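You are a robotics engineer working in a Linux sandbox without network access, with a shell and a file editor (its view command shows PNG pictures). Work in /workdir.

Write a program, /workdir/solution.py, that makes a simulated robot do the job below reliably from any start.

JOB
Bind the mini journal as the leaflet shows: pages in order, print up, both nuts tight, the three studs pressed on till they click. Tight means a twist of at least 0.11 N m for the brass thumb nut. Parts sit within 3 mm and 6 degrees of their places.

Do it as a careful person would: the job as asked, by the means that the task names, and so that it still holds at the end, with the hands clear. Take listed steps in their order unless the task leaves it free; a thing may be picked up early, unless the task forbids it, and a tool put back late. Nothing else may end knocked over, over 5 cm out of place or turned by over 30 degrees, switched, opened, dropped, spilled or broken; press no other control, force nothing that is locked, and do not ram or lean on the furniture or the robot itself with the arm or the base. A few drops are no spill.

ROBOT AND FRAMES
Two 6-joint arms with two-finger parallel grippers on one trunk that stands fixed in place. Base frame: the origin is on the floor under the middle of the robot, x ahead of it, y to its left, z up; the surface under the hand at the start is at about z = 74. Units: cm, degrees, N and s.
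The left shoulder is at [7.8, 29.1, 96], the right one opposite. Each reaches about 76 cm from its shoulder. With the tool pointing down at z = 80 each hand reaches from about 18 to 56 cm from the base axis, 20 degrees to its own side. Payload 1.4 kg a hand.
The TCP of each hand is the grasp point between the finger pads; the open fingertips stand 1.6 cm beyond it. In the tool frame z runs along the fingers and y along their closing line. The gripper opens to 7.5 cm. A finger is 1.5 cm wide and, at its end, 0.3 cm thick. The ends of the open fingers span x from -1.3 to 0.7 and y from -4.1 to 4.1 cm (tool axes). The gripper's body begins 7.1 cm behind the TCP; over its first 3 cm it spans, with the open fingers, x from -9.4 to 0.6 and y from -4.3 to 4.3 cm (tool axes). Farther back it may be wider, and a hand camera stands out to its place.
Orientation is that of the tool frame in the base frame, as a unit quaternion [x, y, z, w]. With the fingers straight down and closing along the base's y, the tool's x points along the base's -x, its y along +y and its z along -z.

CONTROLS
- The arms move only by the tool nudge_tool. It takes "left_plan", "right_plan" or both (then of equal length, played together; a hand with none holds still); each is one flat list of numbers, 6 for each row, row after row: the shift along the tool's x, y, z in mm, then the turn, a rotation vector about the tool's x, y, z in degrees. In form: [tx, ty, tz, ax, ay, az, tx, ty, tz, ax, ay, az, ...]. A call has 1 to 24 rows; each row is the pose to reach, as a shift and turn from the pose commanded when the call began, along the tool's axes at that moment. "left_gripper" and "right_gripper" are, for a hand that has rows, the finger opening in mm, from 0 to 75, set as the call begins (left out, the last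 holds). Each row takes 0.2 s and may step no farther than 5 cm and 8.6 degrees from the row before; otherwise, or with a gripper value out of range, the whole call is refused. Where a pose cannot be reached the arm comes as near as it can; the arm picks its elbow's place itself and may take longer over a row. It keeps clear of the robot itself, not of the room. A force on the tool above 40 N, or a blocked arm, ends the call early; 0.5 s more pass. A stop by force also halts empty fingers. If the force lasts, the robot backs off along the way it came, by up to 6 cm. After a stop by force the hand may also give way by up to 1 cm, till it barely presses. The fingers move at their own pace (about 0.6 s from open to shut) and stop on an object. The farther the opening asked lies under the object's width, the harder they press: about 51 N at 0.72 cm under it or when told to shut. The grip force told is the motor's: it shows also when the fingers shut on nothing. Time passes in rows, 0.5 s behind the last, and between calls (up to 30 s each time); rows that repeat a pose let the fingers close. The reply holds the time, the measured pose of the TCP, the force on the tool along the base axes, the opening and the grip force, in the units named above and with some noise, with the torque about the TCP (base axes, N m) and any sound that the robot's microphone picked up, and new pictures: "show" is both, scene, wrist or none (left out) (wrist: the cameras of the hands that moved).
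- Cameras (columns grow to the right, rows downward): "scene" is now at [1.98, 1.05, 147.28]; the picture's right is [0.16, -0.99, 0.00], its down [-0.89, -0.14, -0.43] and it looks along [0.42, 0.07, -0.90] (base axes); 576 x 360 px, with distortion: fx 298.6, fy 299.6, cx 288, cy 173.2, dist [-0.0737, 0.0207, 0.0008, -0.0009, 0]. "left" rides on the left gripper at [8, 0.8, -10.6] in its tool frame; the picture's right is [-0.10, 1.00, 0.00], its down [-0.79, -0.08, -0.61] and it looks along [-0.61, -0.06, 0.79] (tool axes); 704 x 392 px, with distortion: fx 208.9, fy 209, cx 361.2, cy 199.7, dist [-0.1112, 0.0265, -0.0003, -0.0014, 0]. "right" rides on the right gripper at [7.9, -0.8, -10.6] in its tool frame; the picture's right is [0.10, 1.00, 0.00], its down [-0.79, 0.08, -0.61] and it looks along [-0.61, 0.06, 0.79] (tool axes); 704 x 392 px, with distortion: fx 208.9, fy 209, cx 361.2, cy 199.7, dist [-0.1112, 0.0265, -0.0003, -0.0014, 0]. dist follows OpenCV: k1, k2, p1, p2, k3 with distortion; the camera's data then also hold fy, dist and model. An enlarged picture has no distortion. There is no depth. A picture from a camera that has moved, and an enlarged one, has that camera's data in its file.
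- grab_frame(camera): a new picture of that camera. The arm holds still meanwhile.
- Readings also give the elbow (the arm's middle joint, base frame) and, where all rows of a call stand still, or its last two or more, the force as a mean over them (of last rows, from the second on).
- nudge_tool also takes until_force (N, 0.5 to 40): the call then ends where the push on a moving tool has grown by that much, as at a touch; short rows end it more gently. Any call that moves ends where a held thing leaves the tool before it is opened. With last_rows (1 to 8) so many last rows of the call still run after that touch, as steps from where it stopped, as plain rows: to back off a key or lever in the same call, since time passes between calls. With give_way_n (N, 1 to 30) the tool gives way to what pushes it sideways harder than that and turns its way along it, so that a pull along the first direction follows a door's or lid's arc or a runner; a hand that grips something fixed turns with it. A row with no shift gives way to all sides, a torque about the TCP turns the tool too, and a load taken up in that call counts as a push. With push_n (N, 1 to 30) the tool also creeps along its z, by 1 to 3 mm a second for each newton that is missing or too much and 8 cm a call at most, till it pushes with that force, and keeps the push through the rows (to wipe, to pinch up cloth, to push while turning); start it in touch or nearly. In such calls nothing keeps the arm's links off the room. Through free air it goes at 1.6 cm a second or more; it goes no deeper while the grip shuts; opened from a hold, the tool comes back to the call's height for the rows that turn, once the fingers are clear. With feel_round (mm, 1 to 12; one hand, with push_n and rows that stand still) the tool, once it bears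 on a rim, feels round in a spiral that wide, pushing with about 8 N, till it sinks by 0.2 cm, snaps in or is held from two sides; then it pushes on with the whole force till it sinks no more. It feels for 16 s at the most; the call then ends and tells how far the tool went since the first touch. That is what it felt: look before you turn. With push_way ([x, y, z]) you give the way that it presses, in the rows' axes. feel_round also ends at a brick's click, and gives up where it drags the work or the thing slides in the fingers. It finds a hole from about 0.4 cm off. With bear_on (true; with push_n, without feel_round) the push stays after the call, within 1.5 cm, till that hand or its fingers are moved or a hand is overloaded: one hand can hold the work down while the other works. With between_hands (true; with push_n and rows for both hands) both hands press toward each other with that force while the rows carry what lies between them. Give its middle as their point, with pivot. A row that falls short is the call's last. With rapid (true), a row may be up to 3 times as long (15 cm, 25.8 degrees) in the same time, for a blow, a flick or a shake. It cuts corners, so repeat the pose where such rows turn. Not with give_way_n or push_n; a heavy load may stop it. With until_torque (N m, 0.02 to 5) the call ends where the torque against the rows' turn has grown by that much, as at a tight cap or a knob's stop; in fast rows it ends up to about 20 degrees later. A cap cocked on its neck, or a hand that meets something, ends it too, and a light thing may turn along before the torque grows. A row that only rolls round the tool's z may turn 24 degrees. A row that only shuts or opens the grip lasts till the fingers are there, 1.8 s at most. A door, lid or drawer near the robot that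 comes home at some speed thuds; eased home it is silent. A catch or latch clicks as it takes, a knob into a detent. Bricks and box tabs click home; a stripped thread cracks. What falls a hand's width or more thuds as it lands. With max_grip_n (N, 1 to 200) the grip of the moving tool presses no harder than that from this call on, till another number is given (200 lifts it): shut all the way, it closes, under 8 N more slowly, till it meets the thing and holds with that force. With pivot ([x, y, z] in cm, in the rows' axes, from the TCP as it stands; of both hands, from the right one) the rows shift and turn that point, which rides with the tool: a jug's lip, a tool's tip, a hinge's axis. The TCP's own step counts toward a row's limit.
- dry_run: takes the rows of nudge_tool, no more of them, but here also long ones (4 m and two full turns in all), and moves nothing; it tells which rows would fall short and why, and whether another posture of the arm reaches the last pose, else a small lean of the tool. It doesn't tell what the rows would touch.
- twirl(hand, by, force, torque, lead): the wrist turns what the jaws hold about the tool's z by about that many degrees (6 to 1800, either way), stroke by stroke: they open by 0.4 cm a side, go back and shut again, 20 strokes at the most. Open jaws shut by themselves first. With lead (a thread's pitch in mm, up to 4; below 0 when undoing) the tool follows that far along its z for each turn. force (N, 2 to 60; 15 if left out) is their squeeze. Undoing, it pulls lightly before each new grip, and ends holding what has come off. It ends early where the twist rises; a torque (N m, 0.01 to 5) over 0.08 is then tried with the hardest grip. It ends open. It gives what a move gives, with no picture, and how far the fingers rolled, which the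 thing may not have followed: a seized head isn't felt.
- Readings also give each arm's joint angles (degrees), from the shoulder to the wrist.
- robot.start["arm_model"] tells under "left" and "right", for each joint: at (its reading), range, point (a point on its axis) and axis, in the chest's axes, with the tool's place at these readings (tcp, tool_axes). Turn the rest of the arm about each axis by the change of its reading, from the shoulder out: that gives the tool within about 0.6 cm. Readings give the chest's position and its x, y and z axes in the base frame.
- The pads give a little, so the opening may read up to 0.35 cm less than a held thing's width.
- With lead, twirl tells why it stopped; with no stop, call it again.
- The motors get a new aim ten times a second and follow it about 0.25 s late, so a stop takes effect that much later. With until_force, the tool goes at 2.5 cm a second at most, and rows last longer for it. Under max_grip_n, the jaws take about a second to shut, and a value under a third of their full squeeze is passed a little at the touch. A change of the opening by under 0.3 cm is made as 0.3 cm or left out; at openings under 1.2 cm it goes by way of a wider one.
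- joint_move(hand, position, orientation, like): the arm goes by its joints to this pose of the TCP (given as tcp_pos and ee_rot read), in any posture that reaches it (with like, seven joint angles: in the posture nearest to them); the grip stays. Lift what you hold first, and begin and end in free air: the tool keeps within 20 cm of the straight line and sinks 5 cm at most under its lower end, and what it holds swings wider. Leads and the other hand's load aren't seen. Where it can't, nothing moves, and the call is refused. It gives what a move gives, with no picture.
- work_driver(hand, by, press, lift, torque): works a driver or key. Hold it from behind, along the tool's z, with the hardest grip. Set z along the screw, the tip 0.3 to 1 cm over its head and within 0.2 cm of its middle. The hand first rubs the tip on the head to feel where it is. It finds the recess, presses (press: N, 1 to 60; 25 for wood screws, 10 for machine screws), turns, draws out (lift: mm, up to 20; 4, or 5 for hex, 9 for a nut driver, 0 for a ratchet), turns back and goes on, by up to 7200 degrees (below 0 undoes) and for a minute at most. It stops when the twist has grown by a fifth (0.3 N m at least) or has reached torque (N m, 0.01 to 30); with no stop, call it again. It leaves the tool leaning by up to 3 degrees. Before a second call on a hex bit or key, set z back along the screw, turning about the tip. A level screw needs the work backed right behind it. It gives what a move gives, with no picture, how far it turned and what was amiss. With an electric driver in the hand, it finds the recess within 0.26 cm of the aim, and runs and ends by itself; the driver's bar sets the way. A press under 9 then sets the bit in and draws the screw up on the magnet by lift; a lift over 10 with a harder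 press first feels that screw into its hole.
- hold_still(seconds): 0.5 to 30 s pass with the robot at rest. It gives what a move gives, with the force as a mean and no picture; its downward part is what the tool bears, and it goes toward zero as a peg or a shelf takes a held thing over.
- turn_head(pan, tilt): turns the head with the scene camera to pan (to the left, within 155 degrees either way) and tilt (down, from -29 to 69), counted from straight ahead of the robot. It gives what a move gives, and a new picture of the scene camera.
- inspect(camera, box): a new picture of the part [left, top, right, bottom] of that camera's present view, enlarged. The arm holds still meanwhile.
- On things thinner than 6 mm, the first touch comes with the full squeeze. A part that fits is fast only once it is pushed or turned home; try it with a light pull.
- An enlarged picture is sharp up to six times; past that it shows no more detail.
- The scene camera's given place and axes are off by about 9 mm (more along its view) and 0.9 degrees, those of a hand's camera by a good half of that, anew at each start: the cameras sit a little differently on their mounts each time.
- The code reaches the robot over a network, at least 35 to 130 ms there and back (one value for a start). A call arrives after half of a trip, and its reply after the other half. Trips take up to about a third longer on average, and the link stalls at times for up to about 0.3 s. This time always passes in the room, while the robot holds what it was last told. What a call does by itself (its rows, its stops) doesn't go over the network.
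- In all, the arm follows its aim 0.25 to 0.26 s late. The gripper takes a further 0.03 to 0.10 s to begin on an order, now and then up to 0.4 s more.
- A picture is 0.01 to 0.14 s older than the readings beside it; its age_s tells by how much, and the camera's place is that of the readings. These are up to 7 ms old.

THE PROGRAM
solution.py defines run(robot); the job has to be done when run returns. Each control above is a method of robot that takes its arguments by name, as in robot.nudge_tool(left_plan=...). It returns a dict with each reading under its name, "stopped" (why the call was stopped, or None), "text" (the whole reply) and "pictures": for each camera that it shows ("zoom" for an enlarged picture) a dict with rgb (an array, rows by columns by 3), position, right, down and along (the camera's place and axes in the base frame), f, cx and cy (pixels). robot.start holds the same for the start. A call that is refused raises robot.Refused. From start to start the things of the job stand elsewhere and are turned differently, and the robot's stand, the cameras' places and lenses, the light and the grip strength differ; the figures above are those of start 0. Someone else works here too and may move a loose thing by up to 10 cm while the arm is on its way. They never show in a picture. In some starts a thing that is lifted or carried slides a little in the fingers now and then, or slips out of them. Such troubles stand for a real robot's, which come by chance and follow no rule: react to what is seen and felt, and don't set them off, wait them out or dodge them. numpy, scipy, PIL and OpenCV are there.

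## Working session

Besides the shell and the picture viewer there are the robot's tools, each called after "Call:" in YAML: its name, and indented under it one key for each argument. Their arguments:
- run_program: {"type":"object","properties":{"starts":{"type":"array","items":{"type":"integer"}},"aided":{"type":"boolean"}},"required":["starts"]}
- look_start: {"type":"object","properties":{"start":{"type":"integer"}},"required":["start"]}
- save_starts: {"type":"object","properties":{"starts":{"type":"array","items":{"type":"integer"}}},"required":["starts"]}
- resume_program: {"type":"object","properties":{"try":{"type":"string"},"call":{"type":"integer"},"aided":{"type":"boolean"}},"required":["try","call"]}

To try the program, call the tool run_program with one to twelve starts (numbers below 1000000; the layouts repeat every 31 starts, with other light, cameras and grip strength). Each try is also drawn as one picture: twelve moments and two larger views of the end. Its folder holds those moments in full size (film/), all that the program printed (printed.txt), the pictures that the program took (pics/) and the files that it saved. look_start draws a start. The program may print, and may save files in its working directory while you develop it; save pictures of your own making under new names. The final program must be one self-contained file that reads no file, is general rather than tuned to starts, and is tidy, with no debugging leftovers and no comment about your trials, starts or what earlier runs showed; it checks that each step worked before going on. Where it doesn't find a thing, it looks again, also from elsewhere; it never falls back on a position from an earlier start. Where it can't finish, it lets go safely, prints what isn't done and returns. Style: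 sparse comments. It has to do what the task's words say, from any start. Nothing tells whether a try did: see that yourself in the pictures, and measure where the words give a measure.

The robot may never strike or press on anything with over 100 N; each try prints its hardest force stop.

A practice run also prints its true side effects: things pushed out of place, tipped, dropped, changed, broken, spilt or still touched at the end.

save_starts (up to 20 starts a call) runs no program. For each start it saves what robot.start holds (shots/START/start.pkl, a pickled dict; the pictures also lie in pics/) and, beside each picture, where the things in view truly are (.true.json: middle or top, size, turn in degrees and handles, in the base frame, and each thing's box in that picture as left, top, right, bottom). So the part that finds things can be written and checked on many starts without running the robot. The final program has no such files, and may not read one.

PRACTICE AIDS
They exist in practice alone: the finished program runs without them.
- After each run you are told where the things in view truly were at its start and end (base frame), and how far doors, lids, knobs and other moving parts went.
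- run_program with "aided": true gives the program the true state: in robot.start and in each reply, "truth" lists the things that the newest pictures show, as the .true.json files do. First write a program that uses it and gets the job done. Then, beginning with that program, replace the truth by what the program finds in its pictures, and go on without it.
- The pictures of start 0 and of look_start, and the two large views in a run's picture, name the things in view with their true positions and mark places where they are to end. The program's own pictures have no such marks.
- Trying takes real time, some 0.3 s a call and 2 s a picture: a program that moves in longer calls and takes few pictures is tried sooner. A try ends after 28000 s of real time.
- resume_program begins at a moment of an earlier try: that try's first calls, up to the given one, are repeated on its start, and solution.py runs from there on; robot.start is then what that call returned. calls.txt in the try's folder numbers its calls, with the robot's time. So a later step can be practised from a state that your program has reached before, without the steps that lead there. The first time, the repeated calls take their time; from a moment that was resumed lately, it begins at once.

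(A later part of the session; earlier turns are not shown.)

View /workdir/pics/m.png

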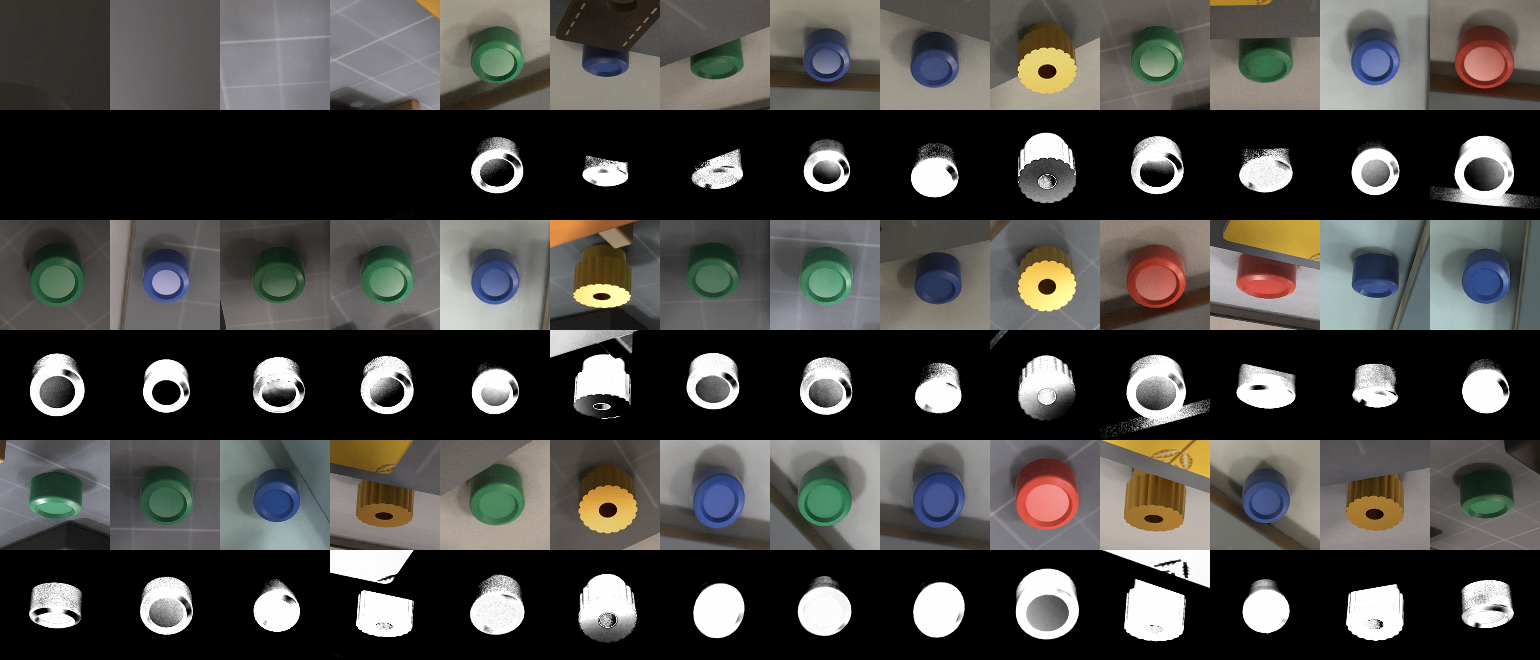

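```bash
cd /workdir && wc -l src/*.py && cat build.sh dbg.py
```

```text
   96 src/a_base.py
  225 src/b_view.py
  288 src/c_hand.py
   34 src/c_search.py
  257 src/d_things.py
   50 src/g_room.py
  175 src/h_bench.py
  123 src/i_sheets.py
 1248 total
#!/bin/bash
# build.sh [exp.py [RUNNO CALL]]; lines ending in #D are dropped from the final build
cd /workdir
if [ -n "$1" ]; then cat src/[a-y]_*.py $1 dbg.py > solution.py; else cat src/[a-z]_*.py | grep -v '#D$' > solution.py; fi
if [ -n "$2" ]; then echo "RESUME = ($3, '$(base64 -w0 runs/$(printf %03d $((10#$2)))_*/ck_$3.bin)')" >> solution.py; fi
python3 -m py_compile solution.py


import base64, io, pickle, sys, traceback, zlib

RESUME = None


def freeze(obj, robot):
    class P(pickle.Pickler):
        def persistent_id(self, o):
            if o is robot:
                return "robot"
            if isinstance(o, type) and globals().get(o.__name__) is o and o.__name__ not in ("Rotation",):
                return "class " + o.__name__
            if isinstance(o, np.ndarray) and o.size > 60000:
                return "big"
    f = io.BytesIO()
    P(f).dump(obj)
    return zlib.compress(f.getvalue())


def thaw(data, robot):
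    class U(pickle.Unpickler):
        def persistent_load(self, k):
            return robot if k == "robot" else None if k == "big" else globals()[k[6:]]
    return U(io.BytesIO(zlib.decompress(data))).load()


class Spy:
    def __init__(self, robot, first=0):
        self.robot, self.start, self.Refused = robot, robot.start, robot.Refused
        self.log = [("start", {}, self.lean(robot.start))]
        self.out = open("dbg.txt", "w")
        self.t, self.first = 0, first

    def lean(self, r):
        return {a: ({c: {x: y for x, y in p.items() if x != "rgb"} for c, p in b.items()} if a == "pictures" else b) for a, b in r.items()}

    def __getattr__(self, name):
        def call(**k):
            try:
                r = getattr(self.robot, name)(**k)
            except self.Refused as e:
                self.log.append((name, k, {"refused": str(e)}))
                self.say("REFUSED", name, str(e)[:200])
                raise
            self.t = r.get("time_s", self.t)
            self.log.append((name, k, self.lean(r)))
            return r
        return call

    def say(self, *a):
        with np.printoptions(precision=2, suppress=True, linewidth=200):
            print(f"[{self.first + len(self.log) - 1} {self.t:.0f}]", *[round(float(x), 2) if isinstance(x, (float, np.floating)) else x for x in a], file=self.out, flush=True)

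    def mark(self, obj):
        n = self.first + len(self.log) - 1
        open(f"ck_{n}.bin", "wb").write(freeze(obj, self))
        self.say("CHECKPOINT", n)

    def truth(self, name):
        for _, _, r in self.log[::-1]:
            t = r.get("truth")
            t = t["things"] if isinstance(t, dict) else t or []
            t = [x for x in t if name in x["name"]]
            if t:
                return [(x["centre"], x["yaw"], x["tilt"]) for x in t]


def run(robot):
    global say, mark
    spy = Spy(robot, RESUME[0] if RESUME else 0)
    say, mark = spy.say, spy.mark
    seen, plain = {}, View.__init__

    def noting(view, picture):
        plain(view, picture)
        seen[spy.first + len(spy.log) - 1] = view.__dict__
        for k in list(seen)[-40:-39]:
            seen[k] = dict(seen[k], rgb=None)
    View.__init__ = noting
    try:
        if RESUME:
            again(spy, thaw(base64.b64decode(RESUME[1]), spy))
        else:
            main(spy)
    except Exception:
        say(traceback.format_exc())
        print("EXC", traceback.format_exc().splitlines()[-1])
    finally:
        pickle.dump(spy.log, open("log.pkl", "wb"))
        pickle.dump({k: dict(v, rgb=None) for k, v in seen.items()}, open("views.pkl", "wb"))
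```

```bash
cd /workdir && cat src/a_base.py src/b_view.py
```

```text
"""Binds the mini journal.

Lengths are in cm. The world frame is the cutting mat's: its origin lies under the middle of the
jig, x runs along the spine, y toward the spine. The mat's grid tells each camera where it is.
"""
import itertools

import cv2
import numpy as np
from scipy.spatial.transform import Rotation

TABLE_Z, MAT_Z, RAIL_Z, BOARD_Z, POST_Z = 74.0, 74.9, 75.7, 78.14, 81.1
MAT_HALF, JIG_HALF = np.array([15.0, 38.0]), np.array([7.0, 4.8])
GRID = 2.0
POST_X, POST_Y, PEG_Y = 3.6, 1.9, -1.0
TIP, REACH, PAD = 1.6, 1.76, 0.6
DOWN = np.diag([-1.0, 1.0, -1.0])
UP = np.array([0.0, 0.0, 1.0])


class Trouble(Exception):
    pass


def turn(vector):
    return Rotation.from_rotvec(np.radians(vector)).as_matrix()


def angles(matrix):
    return np.degrees(Rotation.from_matrix(matrix).as_rotvec())


def frame(position, rotation=np.eye(3)):
    T = np.eye(4)
    T[:3, :3], T[:3, 3] = rotation, position
    return T


def tool(position, lean=0.0, yaw=0.0):
    """Fingers down, leaning away from the camera's side by lean."""
    return frame(position, turn([0, 0, yaw]) @ turn([0, -lean, 0]) @ DOWN)


def moved(T, step):
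    """Shifts a pose by step[:3] and turns it about its own origin by step[3:], in outer axes."""
    return frame(T[:3, 3] + step[:3], turn(step[3:]) @ T[:3, :3])


def raised(T, by):
    return frame(T[:3, 3] + by * UP, T[:3, :3])


def gap(A, B):
    """The step that takes B to A."""
    return np.r_[A[:3, 3] - B[:3, 3], angles(A[:3, :3] @ B[:3, :3].T)]


def carry(T, points):
    return np.asarray(points, float) @ T[:3, :3].T + T[:3, 3]


def gauge(points, tolerance, about):
    """Rows that turn a step about a point into the shifts of other points, in tolerances."""
    rows = [np.c_[np.eye(3), np.radians(np.cross(np.eye(3), p - about)).T] for p in np.atleast_2d(points)]
    return np.vstack([r / np.asarray(tolerance)[:, None] for r in rows])


def best_step(misses, weight, off, sigma):
    """The step that best cancels misses(step), of which large ones count little, and off, in sigmas."""
    step = np.zeros(len(off))
    e = misses(step)
    E = np.array([misses(0.01 * nudge) - e for nudge in np.eye(len(off))]).T / 0.01
    for _ in range(20):
        W = E.T * weight ** 2 / (1 + (e + E @ step) ** 2)
        step = -np.linalg.solve(W @ E + np.diag(sigma ** -2.0), W @ e + off / sigma ** 2)
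    return step


def unit(v):
    return v / np.maximum(np.linalg.norm(v, axis=-1, keepdims=True), 1e-9)


def within(points, half):
    return (np.abs(np.asarray(points)[..., :2]) < half).all(-1)


def heading(v):
    return np.degrees(np.arctan2(v[1], v[0]))


def tilt(T):
    return np.degrees(np.arccos(np.clip(T[2, 2], -1, 1)))


inv = np.linalg.inv
norm = np.linalg.norm


class View:
    """A picture with its lens and its pose: told is as the robot gives it, T in the world."""

    def __init__(self, picture):
        self.rgb = picture["rgb"].astype(np.float32)
        self.f = np.array([picture["f"], picture.get("fy", picture["f"])])
        self.c = np.array([picture["cx"], picture["cy"]]) - 0.5
        self.dist = np.array(picture.get("dist", np.zeros(5)), float)
        axes = np.array([picture["right"], picture["down"], picture["along"]]).T
        self.told = frame(picture["position"], Rotation.from_matrix(axes).as_matrix())
        self.T = self.told
        self.size = np.array(self.rgb.shape[1::-1])
        self.grey, self.support = None, 0

    def bend(self, xy):
        k1, k2, p1, p2 = self.dist[:4]
        x, y = xy[..., 0], xy[..., 1]
        r = x * x + y * y
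        g = 1 + k1 * r + k2 * r * r
        return np.stack([x * g + 2 * p1 * x * y + p2 * (r + 2 * x * x),
                         y * g + p1 * (r + 2 * y * y) + 2 * p2 * x * y], -1)

    def project(self, points, T=None):
        T = self.T if T is None else T
        local = (np.asarray(points, float) - T[:3, 3]) @ T[:3, :3]
        xy = np.clip(local[..., :2] / np.maximum(local[..., 2:], 1e-2), -20, 20)
        return (self.bend(xy) if self.dist.any() else xy) * self.f + self.c

    def ray(self, pixels, T=None):
        T = self.T if T is None else T
        xy = bent = (np.asarray(pixels, float) - self.c) / self.f
        for _ in range(25 if self.dist.any() else 0):
            xy = xy + 0.8 * (bent - self.bend(xy))
        return np.concatenate([xy, np.ones_like(xy[..., :1])], -1) @ T[:3, :3].T

    def on_level(self, pixels, z, T=None):
        T = self.T if T is None else T
        d = self.ray(pixels, T)
        return T[:3, 3] + d * (z - T[2, 3]) / np.minimum(d[..., 2:], -1e-3)

    def inside(self, pixels, margin=3):
        return ((pixels > margin) & (pixels < self.size - 1 - margin)).all(-1)

    def sample(self, pixels, image=None):
        image = self.rgb if image is None else image
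        uv = np.clip(pixels, -9, 9999).astype(np.float32).reshape(len(pixels), -1, 2)
        out = cv2.remap(image, uv[..., 0], uv[..., 1], cv2.INTER_LINEAR)
        return out.reshape(pixels.shape[:-1] + image.shape[2:])

    def plan(self, z, xs, ys):
        """The level z seen from above: rows along xs, columns along ys."""
        X, Y = np.meshgrid(xs, ys, indexing="ij")
        return self.sample(self.project(np.stack([X, Y, np.full_like(X, z)], -1)))


def grid_pieces():
    middles = [(x, y, MAT_Z, 0) for x in range(-14, 15, 2) for y in range(-35, 36, 2)]
    middles += [(x, y, MAT_Z, 1) for y in range(-36, 37, 2) for x in range(-13, 14, 2)]
    middles = np.array(middles)
    return middles[:, :3], middles[:, 3].astype(int)


GRID_MIDDLES, GRID_AXES = grid_pieces()


def grid_marks(view, span):
    """Finds pieces of grid line within span of where they are expected.

    Gives their pixels, the world axis across each, their contrast and pixels per cm across them.
    """
    uv = view.project(GRID_MIDDLES)
    across, along = np.eye(3)[GRID_AXES], np.eye(3)[1 - GRID_AXES]
    way = unit(view.project(GRID_MIDDLES + 0.1 * along) - uv)
    side = 10 * (view.project(GRID_MIDDLES + 0.1 * across) - uv)
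    scale = np.abs(way[:, 0] * side[:, 1] - way[:, 1] * side[:, 0])
    depth = unit(GRID_MIDDLES - view.T[:3, 3]) @ view.T[:3, 2]
    keep = view.inside(uv) & (depth > 0.5) & (scale > 4.5)
    if keep.sum() < 8:
        raise Trouble("the mat is out of view")
    middles, axes, across, along, scale = (a[keep] for a in (GRID_MIDDLES, GRID_AXES, across, along, scale))
    blur = np.maximum(0.9 / scale, 0.035)
    count = 61 if span > 0.6 else 31
    t = np.linspace(-1, 1, count) * (span + 2.5 * blur)[:, None]
    s = np.linspace(-0.85, 0.85, 18)
    patch = view.sample(view.project(middles[:, None, None] + t[:, :, None, None] * across[:, None, None]
                                     + s[None, None, :, None] * along[:, None, None]))
    light = np.log(patch.mean(-1) + 3)
    tint = np.log(patch.mean(2) + 3)
    tint -= tint.mean(-1, keepdims=True)
    level = light.mean((1, 2))
    plain = np.ptp(cv2.blur(light.reshape(-1, 18), (3, 1)).reshape(light.shape), axis=(1, 2)) < 0.65
    plain &= level > np.log(0.55 * (np.median(view.rgb[::8, ::8]) if view.grey is None else view.grey.mean()))
    u = (t[:, :, None] - t[:, None, :]) / blur[:, None, None]
    bell = np.exp(-u * u / 2)
    bell /= bell.sum(2, keepdims=True)
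    hat = bell * ((bell * u * u).sum(2, keepdims=True) - u * u)
    ridge = (hat * light.mean(2)[:, None, :]).sum(2)
    ridge[np.abs(t) > span] = -1
    rows, i = np.arange(len(t)), np.clip(ridge.argmax(1), 1, count - 2)
    before, peak, after = ridge[rows, i - 1], ridge[rows, i], ridge[rows, i + 1]
    good = plain & (before > -1) & (after > -1) & (peak > 0.006)
    if good.sum() < 8:
        raise Trouble("the mat's grid doesn't show")
    good &= np.abs(tint - np.median(tint[good].mean(1), 0)).max((1, 2)) < 0.08
    good &= np.abs(level - np.median(level[good] if good.any() else level)) < 0.5
    if good.sum() < 8:
        raise Trouble("the mat's grid doesn't show")
    view.grey = np.median(patch[good].mean((1, 2)), 0)
    offset = t[rows, i] + 0.5 * (before - after) / np.minimum(before - 2 * peak + after, -1e-9) * (t[:, 1] - t[:, 0])
    pixels = view.project(middles + offset[:, None] * across)
    return pixels[good], axes[good], peak[good], scale[good]


def grid_misses(view, marks, T):
    spot = view.on_level(marks[0], MAT_Z, T)[np.arange(len(marks[1])), marks[1]]
    return spot - GRID * np.round(spot / GRID), spot


def grid_fit(view, marks, T, prior, sigma, noise, use=None):
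    _, axes, contrast, scale = marks
    miss, spot = grid_misses(view, marks, T)
    use = np.ones(len(axes), bool) if use is None else use
    lines, rays, rows = (spot - miss)[use], view.ray(marks[0][use], np.eye(4)), np.arange(use.sum())
    weight = (np.sqrt(np.minimum(contrast / 0.04, 1)) / np.maximum(noise, np.maximum(0.3 / scale, 0.009)))[use]

    def misses(step):
        C = moved(T, step)
        d = rays @ C[:3, :3].T
        return weight * ((C[:3, 3] + d * (MAT_Z - C[2, 3]) / np.minimum(d[:, 2:], -1e-3))[rows, axes[use]] - lines)

    for _ in range(2):
        T = moved(T, best_step(misses, 1.0, gap(T, prior), sigma))
    return T


def grid_lock(view, marks, seed, sigma):
    """Locks onto the grid in a patch about seed and grows the patch."""
    spots = view.on_level(marks[0], MAT_Z)
    reach = norm(spots - seed, axis=1)
    miss, _ = grid_misses(view, marks, view.T)
    shift = np.zeros(6)
    for axis in (0, 1):
        weight = np.minimum(marks[2], 0.04) * np.exp(-(reach / 4) ** 2) * (marks[1] == axis)
        shift[axis] = -np.angle((weight * np.exp(2j * np.pi * miss / GRID)).sum()) * GRID / (2 * np.pi)
    T = start = moved(view.T, shift)
    for radius in (4.5, 7, 10, 15, 25, 99):
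        T = grid_fit(view, marks, T, start, sigma, 0.1, reach < radius)
    return T, (np.abs(grid_misses(view, marks, T)[0]) < 0.15).sum()


def bold_line_votes(view, marks, axis):
    """Every fifth line is bolder: the evidence for each of the five ways the lock may lie."""
    miss, spot = grid_misses(view, marks, view.T)
    use = (np.abs(miss) < 0.03 + 0.6 / marks[3]) & (marks[1] == axis)
    index, strength = np.round(spot[use] / GRID).astype(int), np.log(marks[2][use])
    places = view.on_level(marks[0][use], MAT_Z)
    beside = (norm(places[:, None] - places[None], axis=2) < 4.7) & (index[:, None] != index[None])
    excess = np.array([s - np.median(strength[b]) if b.sum() > 1 else np.nan for s, b in zip(strength, beside)])
    votes = np.zeros(5)
    for line in np.unique(index):
        values = excess[(index == line) & ~np.isnan(excess)]
        if len(values):
            votes[line % 5] += min(len(values), 5) * (np.clip(np.median(values), 0, 0.8) - 0.35)
    return votes


def bold_line_shift(view, marks, expected, doubt):
    off, shift = (expected - view.on_level(view.size / 2, MAT_Z))[:2], np.zeros(6)
    for axis in (0, 1):
        votes = bold_line_votes(view, marks, axis)
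        shift[axis] = GRID * max(range(-2, 3), key=lambda k: votes[-k % 5]
                                 - 1.5 * np.log1p(((k * GRID - off[axis]) / (doubt + 0.5)) ** 2))
    return shift


def grid_guess(view, sigma):
    """The best of a few locks that start where the grid shows richest."""
    marks = grid_marks(view, 1.0)
    spots = view.on_level(marks[0], MAT_Z)
    near = np.exp(-(norm(spots[:, None] - spots[None], axis=2) / 4) ** 2) * np.minimum(marks[2], 0.04)
    rich = np.minimum(near @ (marks[1] == 0), near @ (marks[1] == 1))
    best, most = view.T, 0
    for _ in range(4):
        seed = spots[rich.argmax()]
        rich[norm(spots - seed, axis=1) < 5] = 0
        T, count = grid_lock(view, marks, seed, sigma)
        if count > most:
            best, most = T, count
        if most > 0.8 * len(spots):
            break
    return best


def locate(view, doubt=0.5, tilt=2.0):
    """Sets view.T from the mat's grid; it is off by about doubt (cm) and tilt (degrees) before."""
    prior, sigma = view.T, np.r_[[doubt] * 3, [tilt] * 3]
    expected = view.on_level(view.size / 2, MAT_Z)
    found = []
    for search in (False, True):
        view.T = prior
        try:
            if search:
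                view.T = grid_guess(view, sigma + [0.5, 0.5, 0.5, 0, 0, 0])
            for span, noise in ((0.45, 0.1), (0.25, 0.03)):
                marks = grid_marks(view, span)
                view.T = grid_fit(view, marks, view.T, view.T if search else prior, sigma, noise)
            view.T = moved(view.T, bold_line_shift(view, marks, expected, doubt))
            marks = grid_marks(view, 0.16)
        except Trouble:
            continue
        view.T = grid_fit(view, marks, view.T, view.T, sigma, 0.0)
        good = np.abs(grid_misses(view, marks, view.T)[0]) < 0.015 + 0.4 / marks[3]
        support = min((good & (marks[1] == axis)).sum() for axis in (0, 1))
        strain = norm(gap(view.T, prior) / sigma)
        if support >= 5 and good.mean() > 0.7 and strain < 9:
            found.append((good.sum() - strain ** 2, support, view.T))
            if doubt < 1 and support >= 12 and good.mean() > 0.9 and strain < 2:
                break
    if not found:
        view.T = prior
        raise Trouble("the mat's grid doesn't fit the picture")
    _, view.support, view.T = max(found, key=lambda f: f[0])
    return view
```

```bash
cd /workdir && cat src/c_hand.py src/c_search.py
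```

```text
JOINTS = [0, 1, 3, 4, 5, 6]
JOINT_SCATTER = np.array([0.14, 0.18, 0.18, 0.2, 0.18, 0.18])
LAGS = np.array([[-0.26, -1.15, -0.5, -0.38, -0.47, -0.4], [0.26, 0.85, 0.35, 0.38, 0.45, 0.4]])
LAG_SPREAD = np.array([0.2, 0.8, 0.6, 0.4, 0.35, 0.35])
JOINT_SETS = [np.array(s, bool) for s in itertools.product((0, 1), repeat=6) if any(s)]
STIFFNESS = np.array([1.4, 1.4, 1.4, 0.17, 0.17, 0.17])
ERROR_SIZES = np.array([2.0] * 6 + [1.0] * 3 + [0.5] * 3 + [0.6] * 3 + [1.0] * 3)


class Hand:
    """One arm. It learns its joints' friction from the readings and its true pose from the pictures."""

    def __init__(self, robot, side):
        self.robot, self.side, self.sign = robot, side, 1 if side == "left" else -1
        model = robot.start["arm_model"][side]
        chest = frame(robot.start["chest position"], np.array(robot.start["chest axes"]).T)
        self.zero = np.array(model["at"])[JOINTS]
        self.limits = np.array(model["range"])[JOINTS].T
        self.points = carry(chest, np.array(model["point"])[JOINTS])
        self.axes = unit(np.array(model["axis"])[JOINTS] @ chest[:3, :3].T)
        self.home = frame(carry(chest, model["tcp"]),
                          Rotation.from_matrix(chest[:3, :3] @ np.array(model["tool_axes"]).T).as_matrix())
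        self.lens = View(robot.start["pictures"][side])
        self.told_mount = inv(self.home) @ self.lens.told
        self.mount = self.told_mount.copy()
        self.world = np.eye(4)
        self.lag = LAGS.copy()
        self.forget()
        self.hear(robot.start)
        self.aim, self.synced = self.told, False

    def forget(self):
        self.normal, self.evidence = np.diag(ERROR_SIZES ** -2), np.zeros(len(ERROR_SIZES))
        self.error, self.rest = np.zeros(len(ERROR_SIZES)), np.zeros(6)
        self.seen_at = self.learnt_at = self.grey = None

    def hear(self, reply):
        self.reply = reply
        self.q = np.array(reply[self.side + "_joint angles"])[JOINTS]
        self.told = frame(reply[self.side + "_tcp_pos"], self.chain(self.q)[0][:3, :3])
        self.width = reply[self.side + "_grip_width"]
        return reply

    def chain(self, q):
        """The tool's pose, its Jacobian (cm and degrees per degree) and the joints' places."""
        R, t, axes, points = np.eye(3), np.zeros(3), [], []
        turns = Rotation.from_rotvec(self.axes * np.radians(q - self.zero)[:, None]).as_matrix()
        for axis, point, Q in zip(self.axes, self.points, turns):
            axes.append(R @ axis)
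            points.append(R @ point + t)
            t, R = R @ (point - Q @ point) + t, R @ Q
        T, axes, points = frame(t, R) @ self.home, np.array(axes), np.array(points)
        return T, np.vstack([np.radians(np.cross(axes, T[:3, 3] - points)).T, axes.T]), points

    def error_terms(self, q):
        T, J, points = self.chain(q)
        out = unit((T[:3, 3] - points[0]) * [1, 1, 0])
        sag = J[:, 1:4] * ((T[:3, 3] - points[1:4]) @ out) / 40
        swing = np.vstack([np.radians(np.cross(np.eye(3), T[:3, 3] - points[1])).T, np.eye(3)])
        return T, J, np.hstack([J, np.eye(6)[:, :3], swing, np.vstack([np.zeros((3, 3)), T[:3, :3]]), sag])

    def true_at(self, q, told=None):
        """The true pose in the world at these joint readings, and the Jacobian in the world's axes."""
        T, J, terms = self.error_terms(q)
        error = terms @ self.error
        if self.seen_at is not None:
            error = error + self.rest * np.exp(-(norm(T[:3, 3] - self.seen_at[:3, 3]) / 20) ** 2)
        return self.world @ moved(T if told is None else told, error), np.kron(np.eye(2), self.world[:3, :3]) @ J

    @property
    def pose(self):
        return self.true_at(self.q, self.told)[0]

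    @property
    def shoulder(self):
        return carry(self.world, self.points[0])

    def bearing(self, point):
        return heading(np.asarray(point)[:2] - self.shoulder[:2])

    def nearest(self, goal, q=None, margin=1.0, bend=5.0):
        """The joint readings that come nearest to a true pose, and by how much they miss it."""
        low, high = self.limits[0] + margin, self.limits[1] - margin
        low[2] = bend
        if q is None:
            swing = heading(carry(inv(self.world), goal[:3, 3]) - self.points[0])
            roll = (heading((inv(self.world) @ goal)[:2, 1]) - 90 - swing + 180) % 360 - 180
            q = np.clip([swing * self.axes[0, 2], 50, 60, 60, 90, roll * self.axes[5, 2]], low, high)
        weight = np.array([1, 1, 1, 0.35, 0.35, 0.35])
        for _ in range(30):
            T, J = self.true_at(q)
            miss, J = weight * gap(goal, T), weight[:, None] * J
            if norm(miss) < 0.004:
                break
            J = J * ~np.where(J.T @ miss < 0, q <= low, q >= high)
            step = np.linalg.solve(J.T @ J + 2e-5 * np.eye(6), J.T @ miss)
            q, before = np.clip(q + step * min(1, 25 / max(np.abs(step).max(), 1e-9)), low, high), q
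            if np.abs(q - before).max() < 0.005:
                break
        return q, norm(miss)

    def elbow(self, goal, margin=4.0):
        """How far the elbow is bent at a pose, 0 where it is out of reach."""
        if norm(goal[:2, 3] - self.shoulder[:2]) > 73 or self.sign * (self.shoulder[1] - goal[1, 3]) > 47:
            return 0
        q, miss = self.nearest(goal, margin=margin)
        return q[2] if miss < 0.02 else 0

    def send(self, aims, opening=None, **options):
        if opening is not None:
            options[self.side + "_gripper"] = float(np.clip(10 * opening, 0, 75))
        rows = [self.aim]
        for T in aims:
            start, step = rows[-1], gap(T, rows[-1])
            count = int(max(norm(step[:3]) / 4.8, norm(step[3:]) / 8.3)) + 1
            rows += [moved(start, step * k / count) for k in range(1, count + 1)]
        for first in range(1, len(rows), 24):
            steps = [inv(self.aim) @ T for T in rows[first:first + 24]]
            plan = [float(v) for S in steps for v in (*10 * S[:3, 3], *angles(S[:3, :3]))]
            reply = self.hear(self.robot.nudge_tool(**{self.side + "_plan": plan}, **options))
            self.aim = self.aim @ steps[-1]
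            if reply["stopped"] or "out of reach" in reply["text"] or "push_n" in options:
                self.aim, self.synced = self.told, False
                break
        return reply

    def follow(self, path, learn=True, **options):
        """Leads the joints along path, each ahead of it by its friction's dead band.

        The give-way mode tracks most closely. The last row puts each joint in the middle of its
        band, where it doesn't creep.
        """
        aims, way, since, start = [], np.zeros(6), self.q, self.q
        for q in path:
            going = np.abs(q - since) > 0.04
            way, since = np.where(going, np.sign(q - since), way), np.where(going, q, since)
            aims.append(self.chain(q + self.lag.mean(0) + way * np.ptp(self.lag, axis=0) / 2)[0])
        self.send(aims + [aims[-1], self.chain(q + self.lag.mean(0))[0]], give_way_n=30, **options)
        if self.reply["stopped"] and "torque grew" not in self.reply["stopped"]:
            raise Trouble(f"the {self.side} hand was stopped: {self.reply['stopped']}")
        for j in np.nonzero((np.abs(q - start) > 0.1) & (way == np.sign(q - start)) & self.synced & learn)[0]:
            change = 0.25 * np.clip(q[j] - self.q[j], -0.5, 0.5)
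            if abs(self.q[j] - start[j]) < 0.05:
                change = way[j] * max(abs(change), 0.08)
            self.lag[int(way[j] > 0), j] += change
        self.lag = np.clip(self.lag, LAGS - LAG_SPREAD, LAGS + LAG_SPREAD)

    def line(self, q, goal, pace, slack=0.1):
        at = self.true_at(q)[0]
        step, path = gap(goal, at), []
        count = int(np.ceil(max(norm(step[:3]) / pace, norm(step[3:]) / 6, 1e-6)))
        for share in np.arange(1, count + 1) / count:
            q, miss = self.nearest(moved(at, share * step), q)
            if miss > slack:
                raise Trouble(f"the {self.side} hand can't get there")
            path.append(q)
        return path

    def arrive(self, path, **options):
        before = path[-2] if len(path) > 1 else self.q
        self.follow(path[:-1] + [0.35 * before + 0.65 * path[-1], path[-1]], **{"learn": len(path) < 7, **options})

    def go(self, *goals, pace=2.5, slack=0.1, **options):
        """Moves through the goals in straight lines, at most pace cm a row."""
        path = [self.q]
        for goal in goals:
            path += self.line(path[-1], goal, pace, slack)
        self.arrive(path[1:], **options)

    def travel(self, goal, lift, **options):
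        """Rises, crosses by the joints and comes down to goal; lift tells how far a pose has to be raised."""
        path = self.line(self.q, raised(self.pose, lift(self.pose)), 1.5, 9)
        over = self.nearest(raised(goal, lift(goal)))[0]
        count = int(np.max(np.abs(over - path[-1]) / [3.5, 4, 6, 6, 6, 6])) + 2
        for q in np.linspace(path[-1], over, count)[1:]:
            T = self.true_at(q)[0]
            path.append(self.nearest(raised(T, lift(T)), q)[0])
        self.arrive(path + self.line(path[-1], goal, 2.0, 9), **options)

    def dip_way(self):
        """The step of the tool for each cm that the shoulder alone lowers it, and the shoulder's turn."""
        column = self.true_at(self.q)[1][:, 1]
        return column / -column[2], np.eye(6)[1] / -column[2]

    def dip(self, by):
        """Lowers the tool by the shoulder alone, so that the other joints stay stuck where they are."""
        self.follow([self.q + self.dip_way()[1] * d for d in np.linspace(0, by, int(abs(by) / 0.25) + 2)[1:]], False)

    def bear(self, q, point, forces):
        """Presses straight down at point with these forces in turn, by winding the joints' springs from q."""
        T, J = self.true_at(q)
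        give = (np.degrees(J[:3].T @ -UP) + J[3:].T @ np.cross(point - T[:3, 3], -UP)) / 100 / STIFFNESS
        return self.send([self.chain(q + self.lag.mean(0) + give * force)[0] for force in forces], give_way_n=30)

    def settle(self, goal, measure, tries=12):
        """Corrects, with as few joints as will do, till measure @ (what is left of the way) is under 1."""
        for _ in range(tries):
            T, J = self.true_at(self.q, self.told)
            miss, J = measure @ gap(goal, T), measure @ J
            if norm(miss) < 1:
                return True
            best, least = None, np.inf
            for use in JOINT_SETS:
                step = np.zeros(6)
                step[use] = np.linalg.solve(J[:, use].T @ J[:, use] + 0.05 * np.eye(use.sum()), J[:, use].T @ miss)
                cost = norm(miss - J @ step) ** 2 + 0.5 * norm(J[:, use] * JOINT_SCATTER[use]) ** 2
                if cost < least:
                    best, least = step, cost
            self.follow([self.q + best])
        return False

    def sync(self, goal=None):
        """A joint move in free air to a pose as read, after which the commanded pose is known exactly."""
        goal = self.told if goal is None else goal
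        try:
            self.hear(self.robot.joint_move(hand=self.side, position=goal[:3, 3].tolist(),
                                            orientation=Rotation.from_matrix(goal[:3, :3]).as_quat().tolist(),
                                            like=np.insert(self.q, 2, 0).tolist()))
        except self.robot.Refused:
            return False
        self.aim, self.synced = goal, True
        return True

    def grip(self, opening, force=None):
        self.send([self.aim], opening=opening, **({"max_grip_n": force} if force else {}))
        return self.width

    def picture(self, points, width):
        """An enlarged picture around points, at least width pixels of the camera's view wide."""
        uv = np.clip(self.lens.project(np.atleast_2d(points), self.pose @ self.mount), 0, self.lens.size)
        shape = self.lens.size / self.lens.size[0]
        half = shape * min(max(width, 1.15 * (np.ptp(uv, axis=0) / shape).max()), 520) / 2
        middle = np.clip((uv.min(0) + uv.max(0)) / 2, half, self.lens.size - half)
        box = [int(round(v)) for v in (*(middle - half), *(middle + half))]
        view = View(self.robot.inspect(camera=self.side, box=box)["pictures"]["zoom"])
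        self.told = view.told @ inv(self.told_mount)
        view.T, view.grey = self.pose @ self.mount, self.grey
        return view

    def look(self, points, width=380):
        """A picture whose pose, and with it the hand's, is taken from the mat's grid."""
        view = self.picture(points, width)
        away = 99 if self.seen_at is None else norm(gap(self.told, self.seen_at) * [1, 1, 1, 0.3, 0.3, 0.3])
        try:
            locate(view, *((0.3, 1.0) if away < 6 else (0.6, 2.0) if away < 99 else (1.6, 4.0)))
        except Trouble:
            if self.seen_at is None:
                raise
            view.grey, view.support = self.grey, 0
            return view
        self.grey = view.grey
        error = gap(inv(self.world) @ view.T @ inv(self.mount), self.told)
        terms = self.error_terms(self.q)[2]
        if self.learnt_at is None or norm(gap(self.told, self.learnt_at) * [1, 1, 1, 0.3, 0.3, 0.3]) > 3:
            weighted = terms.T / np.array([0.12] * 3 + [0.17] * 3) ** 2
            self.normal, self.evidence = self.normal + weighted @ terms, self.evidence + weighted @ error
            self.error, self.learnt_at = np.linalg.solve(self.normal, self.evidence), self.told
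        self.rest, self.seen_at = error - terms @ self.error, self.told
        return view

    def fingertips(self, views):
        """Finds the camera's true place on the gripper from the open fingertips, dark in all the views."""
        view, half = views[0], self.width / 2 + 0.1
        light = cv2.GaussianBlur(np.max([v.rgb.max(2) for v in views], 0), (0, 0), 1.2)
        rays = []
        for sign in (-1, 1):
            tip, root = view.project([[0.6, sign * half, TIP], [-0.3, sign * (half + 0.2), -1.5]], self.told_mount)
            way = unit(root - tip)
            s, t = np.arange(-110.0, 130), np.arange(-90.0, 91)
            pixels = tip + s[:, None, None] * way + t[None, :, None] * np.array([way[1], -way[0]])
            patch = np.where(view.inside(pixels, 0), view.sample(pixels, light), np.nan)
            dark, bright = np.nanpercentile(patch[-40:], 25), np.nanpercentile(patch[:90], 50)
            mask = (patch < dark + 0.5 * min(bright - dark, dark + 30)).astype(np.uint8)
            mask = cv2.morphologyEx(mask, cv2.MORPH_OPEN, np.ones((3, 3), np.uint8))
            labels = cv2.connectedComponents(mask)[1]
            rows, columns = np.nonzero(labels == np.bincount(labels.ravel(), minlength=2)[1:].argmax() + 1)
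            if bright < 1.4 * dark or len(rows) < 1500 or (rows < rows.min() + 12).sum() > 330:
                raise Trouble("a fingertip doesn't show")
            apex = pixels[rows.min(), 0] + columns[rows < rows.min() + 4].mean() * np.array([way[1], -way[0]])
            rays.append(view.ray(apex, self.told_mount))
        both = np.c_[-rays[0], rays[1]]
        depth = np.linalg.lstsq(both, [0, 2 * half, 0], rcond=None)[0]
        place = np.array([0.6, 0, TIP]) - (rays[0] * depth[0] + rays[1] * depth[1]) / 2
        if norm(both @ depth - [0, 2 * half, 0]) > 0.25 or norm(place - self.told_mount[:3, 3]) > 3:
            raise Trouble("the fingertips don't fit the camera")
        self.mount = frame(place, self.told_mount[:3, :3])


BENCH = np.array([[-20.0, -46.0], [22.0, 46.0]])


def lattice(low, high, step):
    xs, ys = (np.arange(a, b + step / 2, step) for a, b in zip(low, high))
    return xs, ys, np.stack(np.meshgrid(xs, ys, indexing="ij"), -1)


def find_mat(view):
    """The world frame in the base frame: a grey mat on a lighter table, the dark jig and its light board in the middle."""
    spots = lattice(-MAT_HALF - 3, MAT_HALF + 3, 0.5)[2]
    mat = within(spots, MAT_HALF - 0.5) & ~within(spots, JIG_HALF + [3, 1])
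    regions = [~within(spots, MAT_HALF + 1), mat, mat & within(spots, [15, 9]),
               within(spots, JIG_HALF) & ~within(spots, [9, 3.6]), within(spots, [5, 2.5])]
    xs, ys, _ = lattice([5, -75], [90, 75], 0.5)
    best, world = 0.01, None
    for yaw in range(-12, 13, 2):
        R = frame([0, 0, 0], turn([0, 0, yaw]))
        view.T = inv(R) @ view.told
        plan = view.plan(MAT_Z + 1, xs, ys) + 1
        light, tinted = plan.mean(-1), plan.min(-1) < 0.7 * plan.max(-1)
        for grey in np.geomspace(50, 160, 8):
            same = (np.abs(np.log(light / grey)) < 0.22) & ~tinted
            kinds = [light > 1.25 * grey, same, same, light < 0.8 * grey, light > 1.15 * grey]
            score = np.prod([0.05 + cv2.matchTemplate(kind.astype(np.float32), (region / region.sum()).astype(np.float32), cv2.TM_CCORR)
                             for kind, region in zip(kinds, regions)], axis=0)
            i, j = np.unravel_index(score.argmax(), score.shape)
            if score[i, j] > best:
                best, world = score[i, j], R @ frame([xs[i] - spots[0, 0, 0], ys[j] - spots[0, 0, 1], 0])
    if world is None:
        raise Trouble("the mat doesn't show")
    return world
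```

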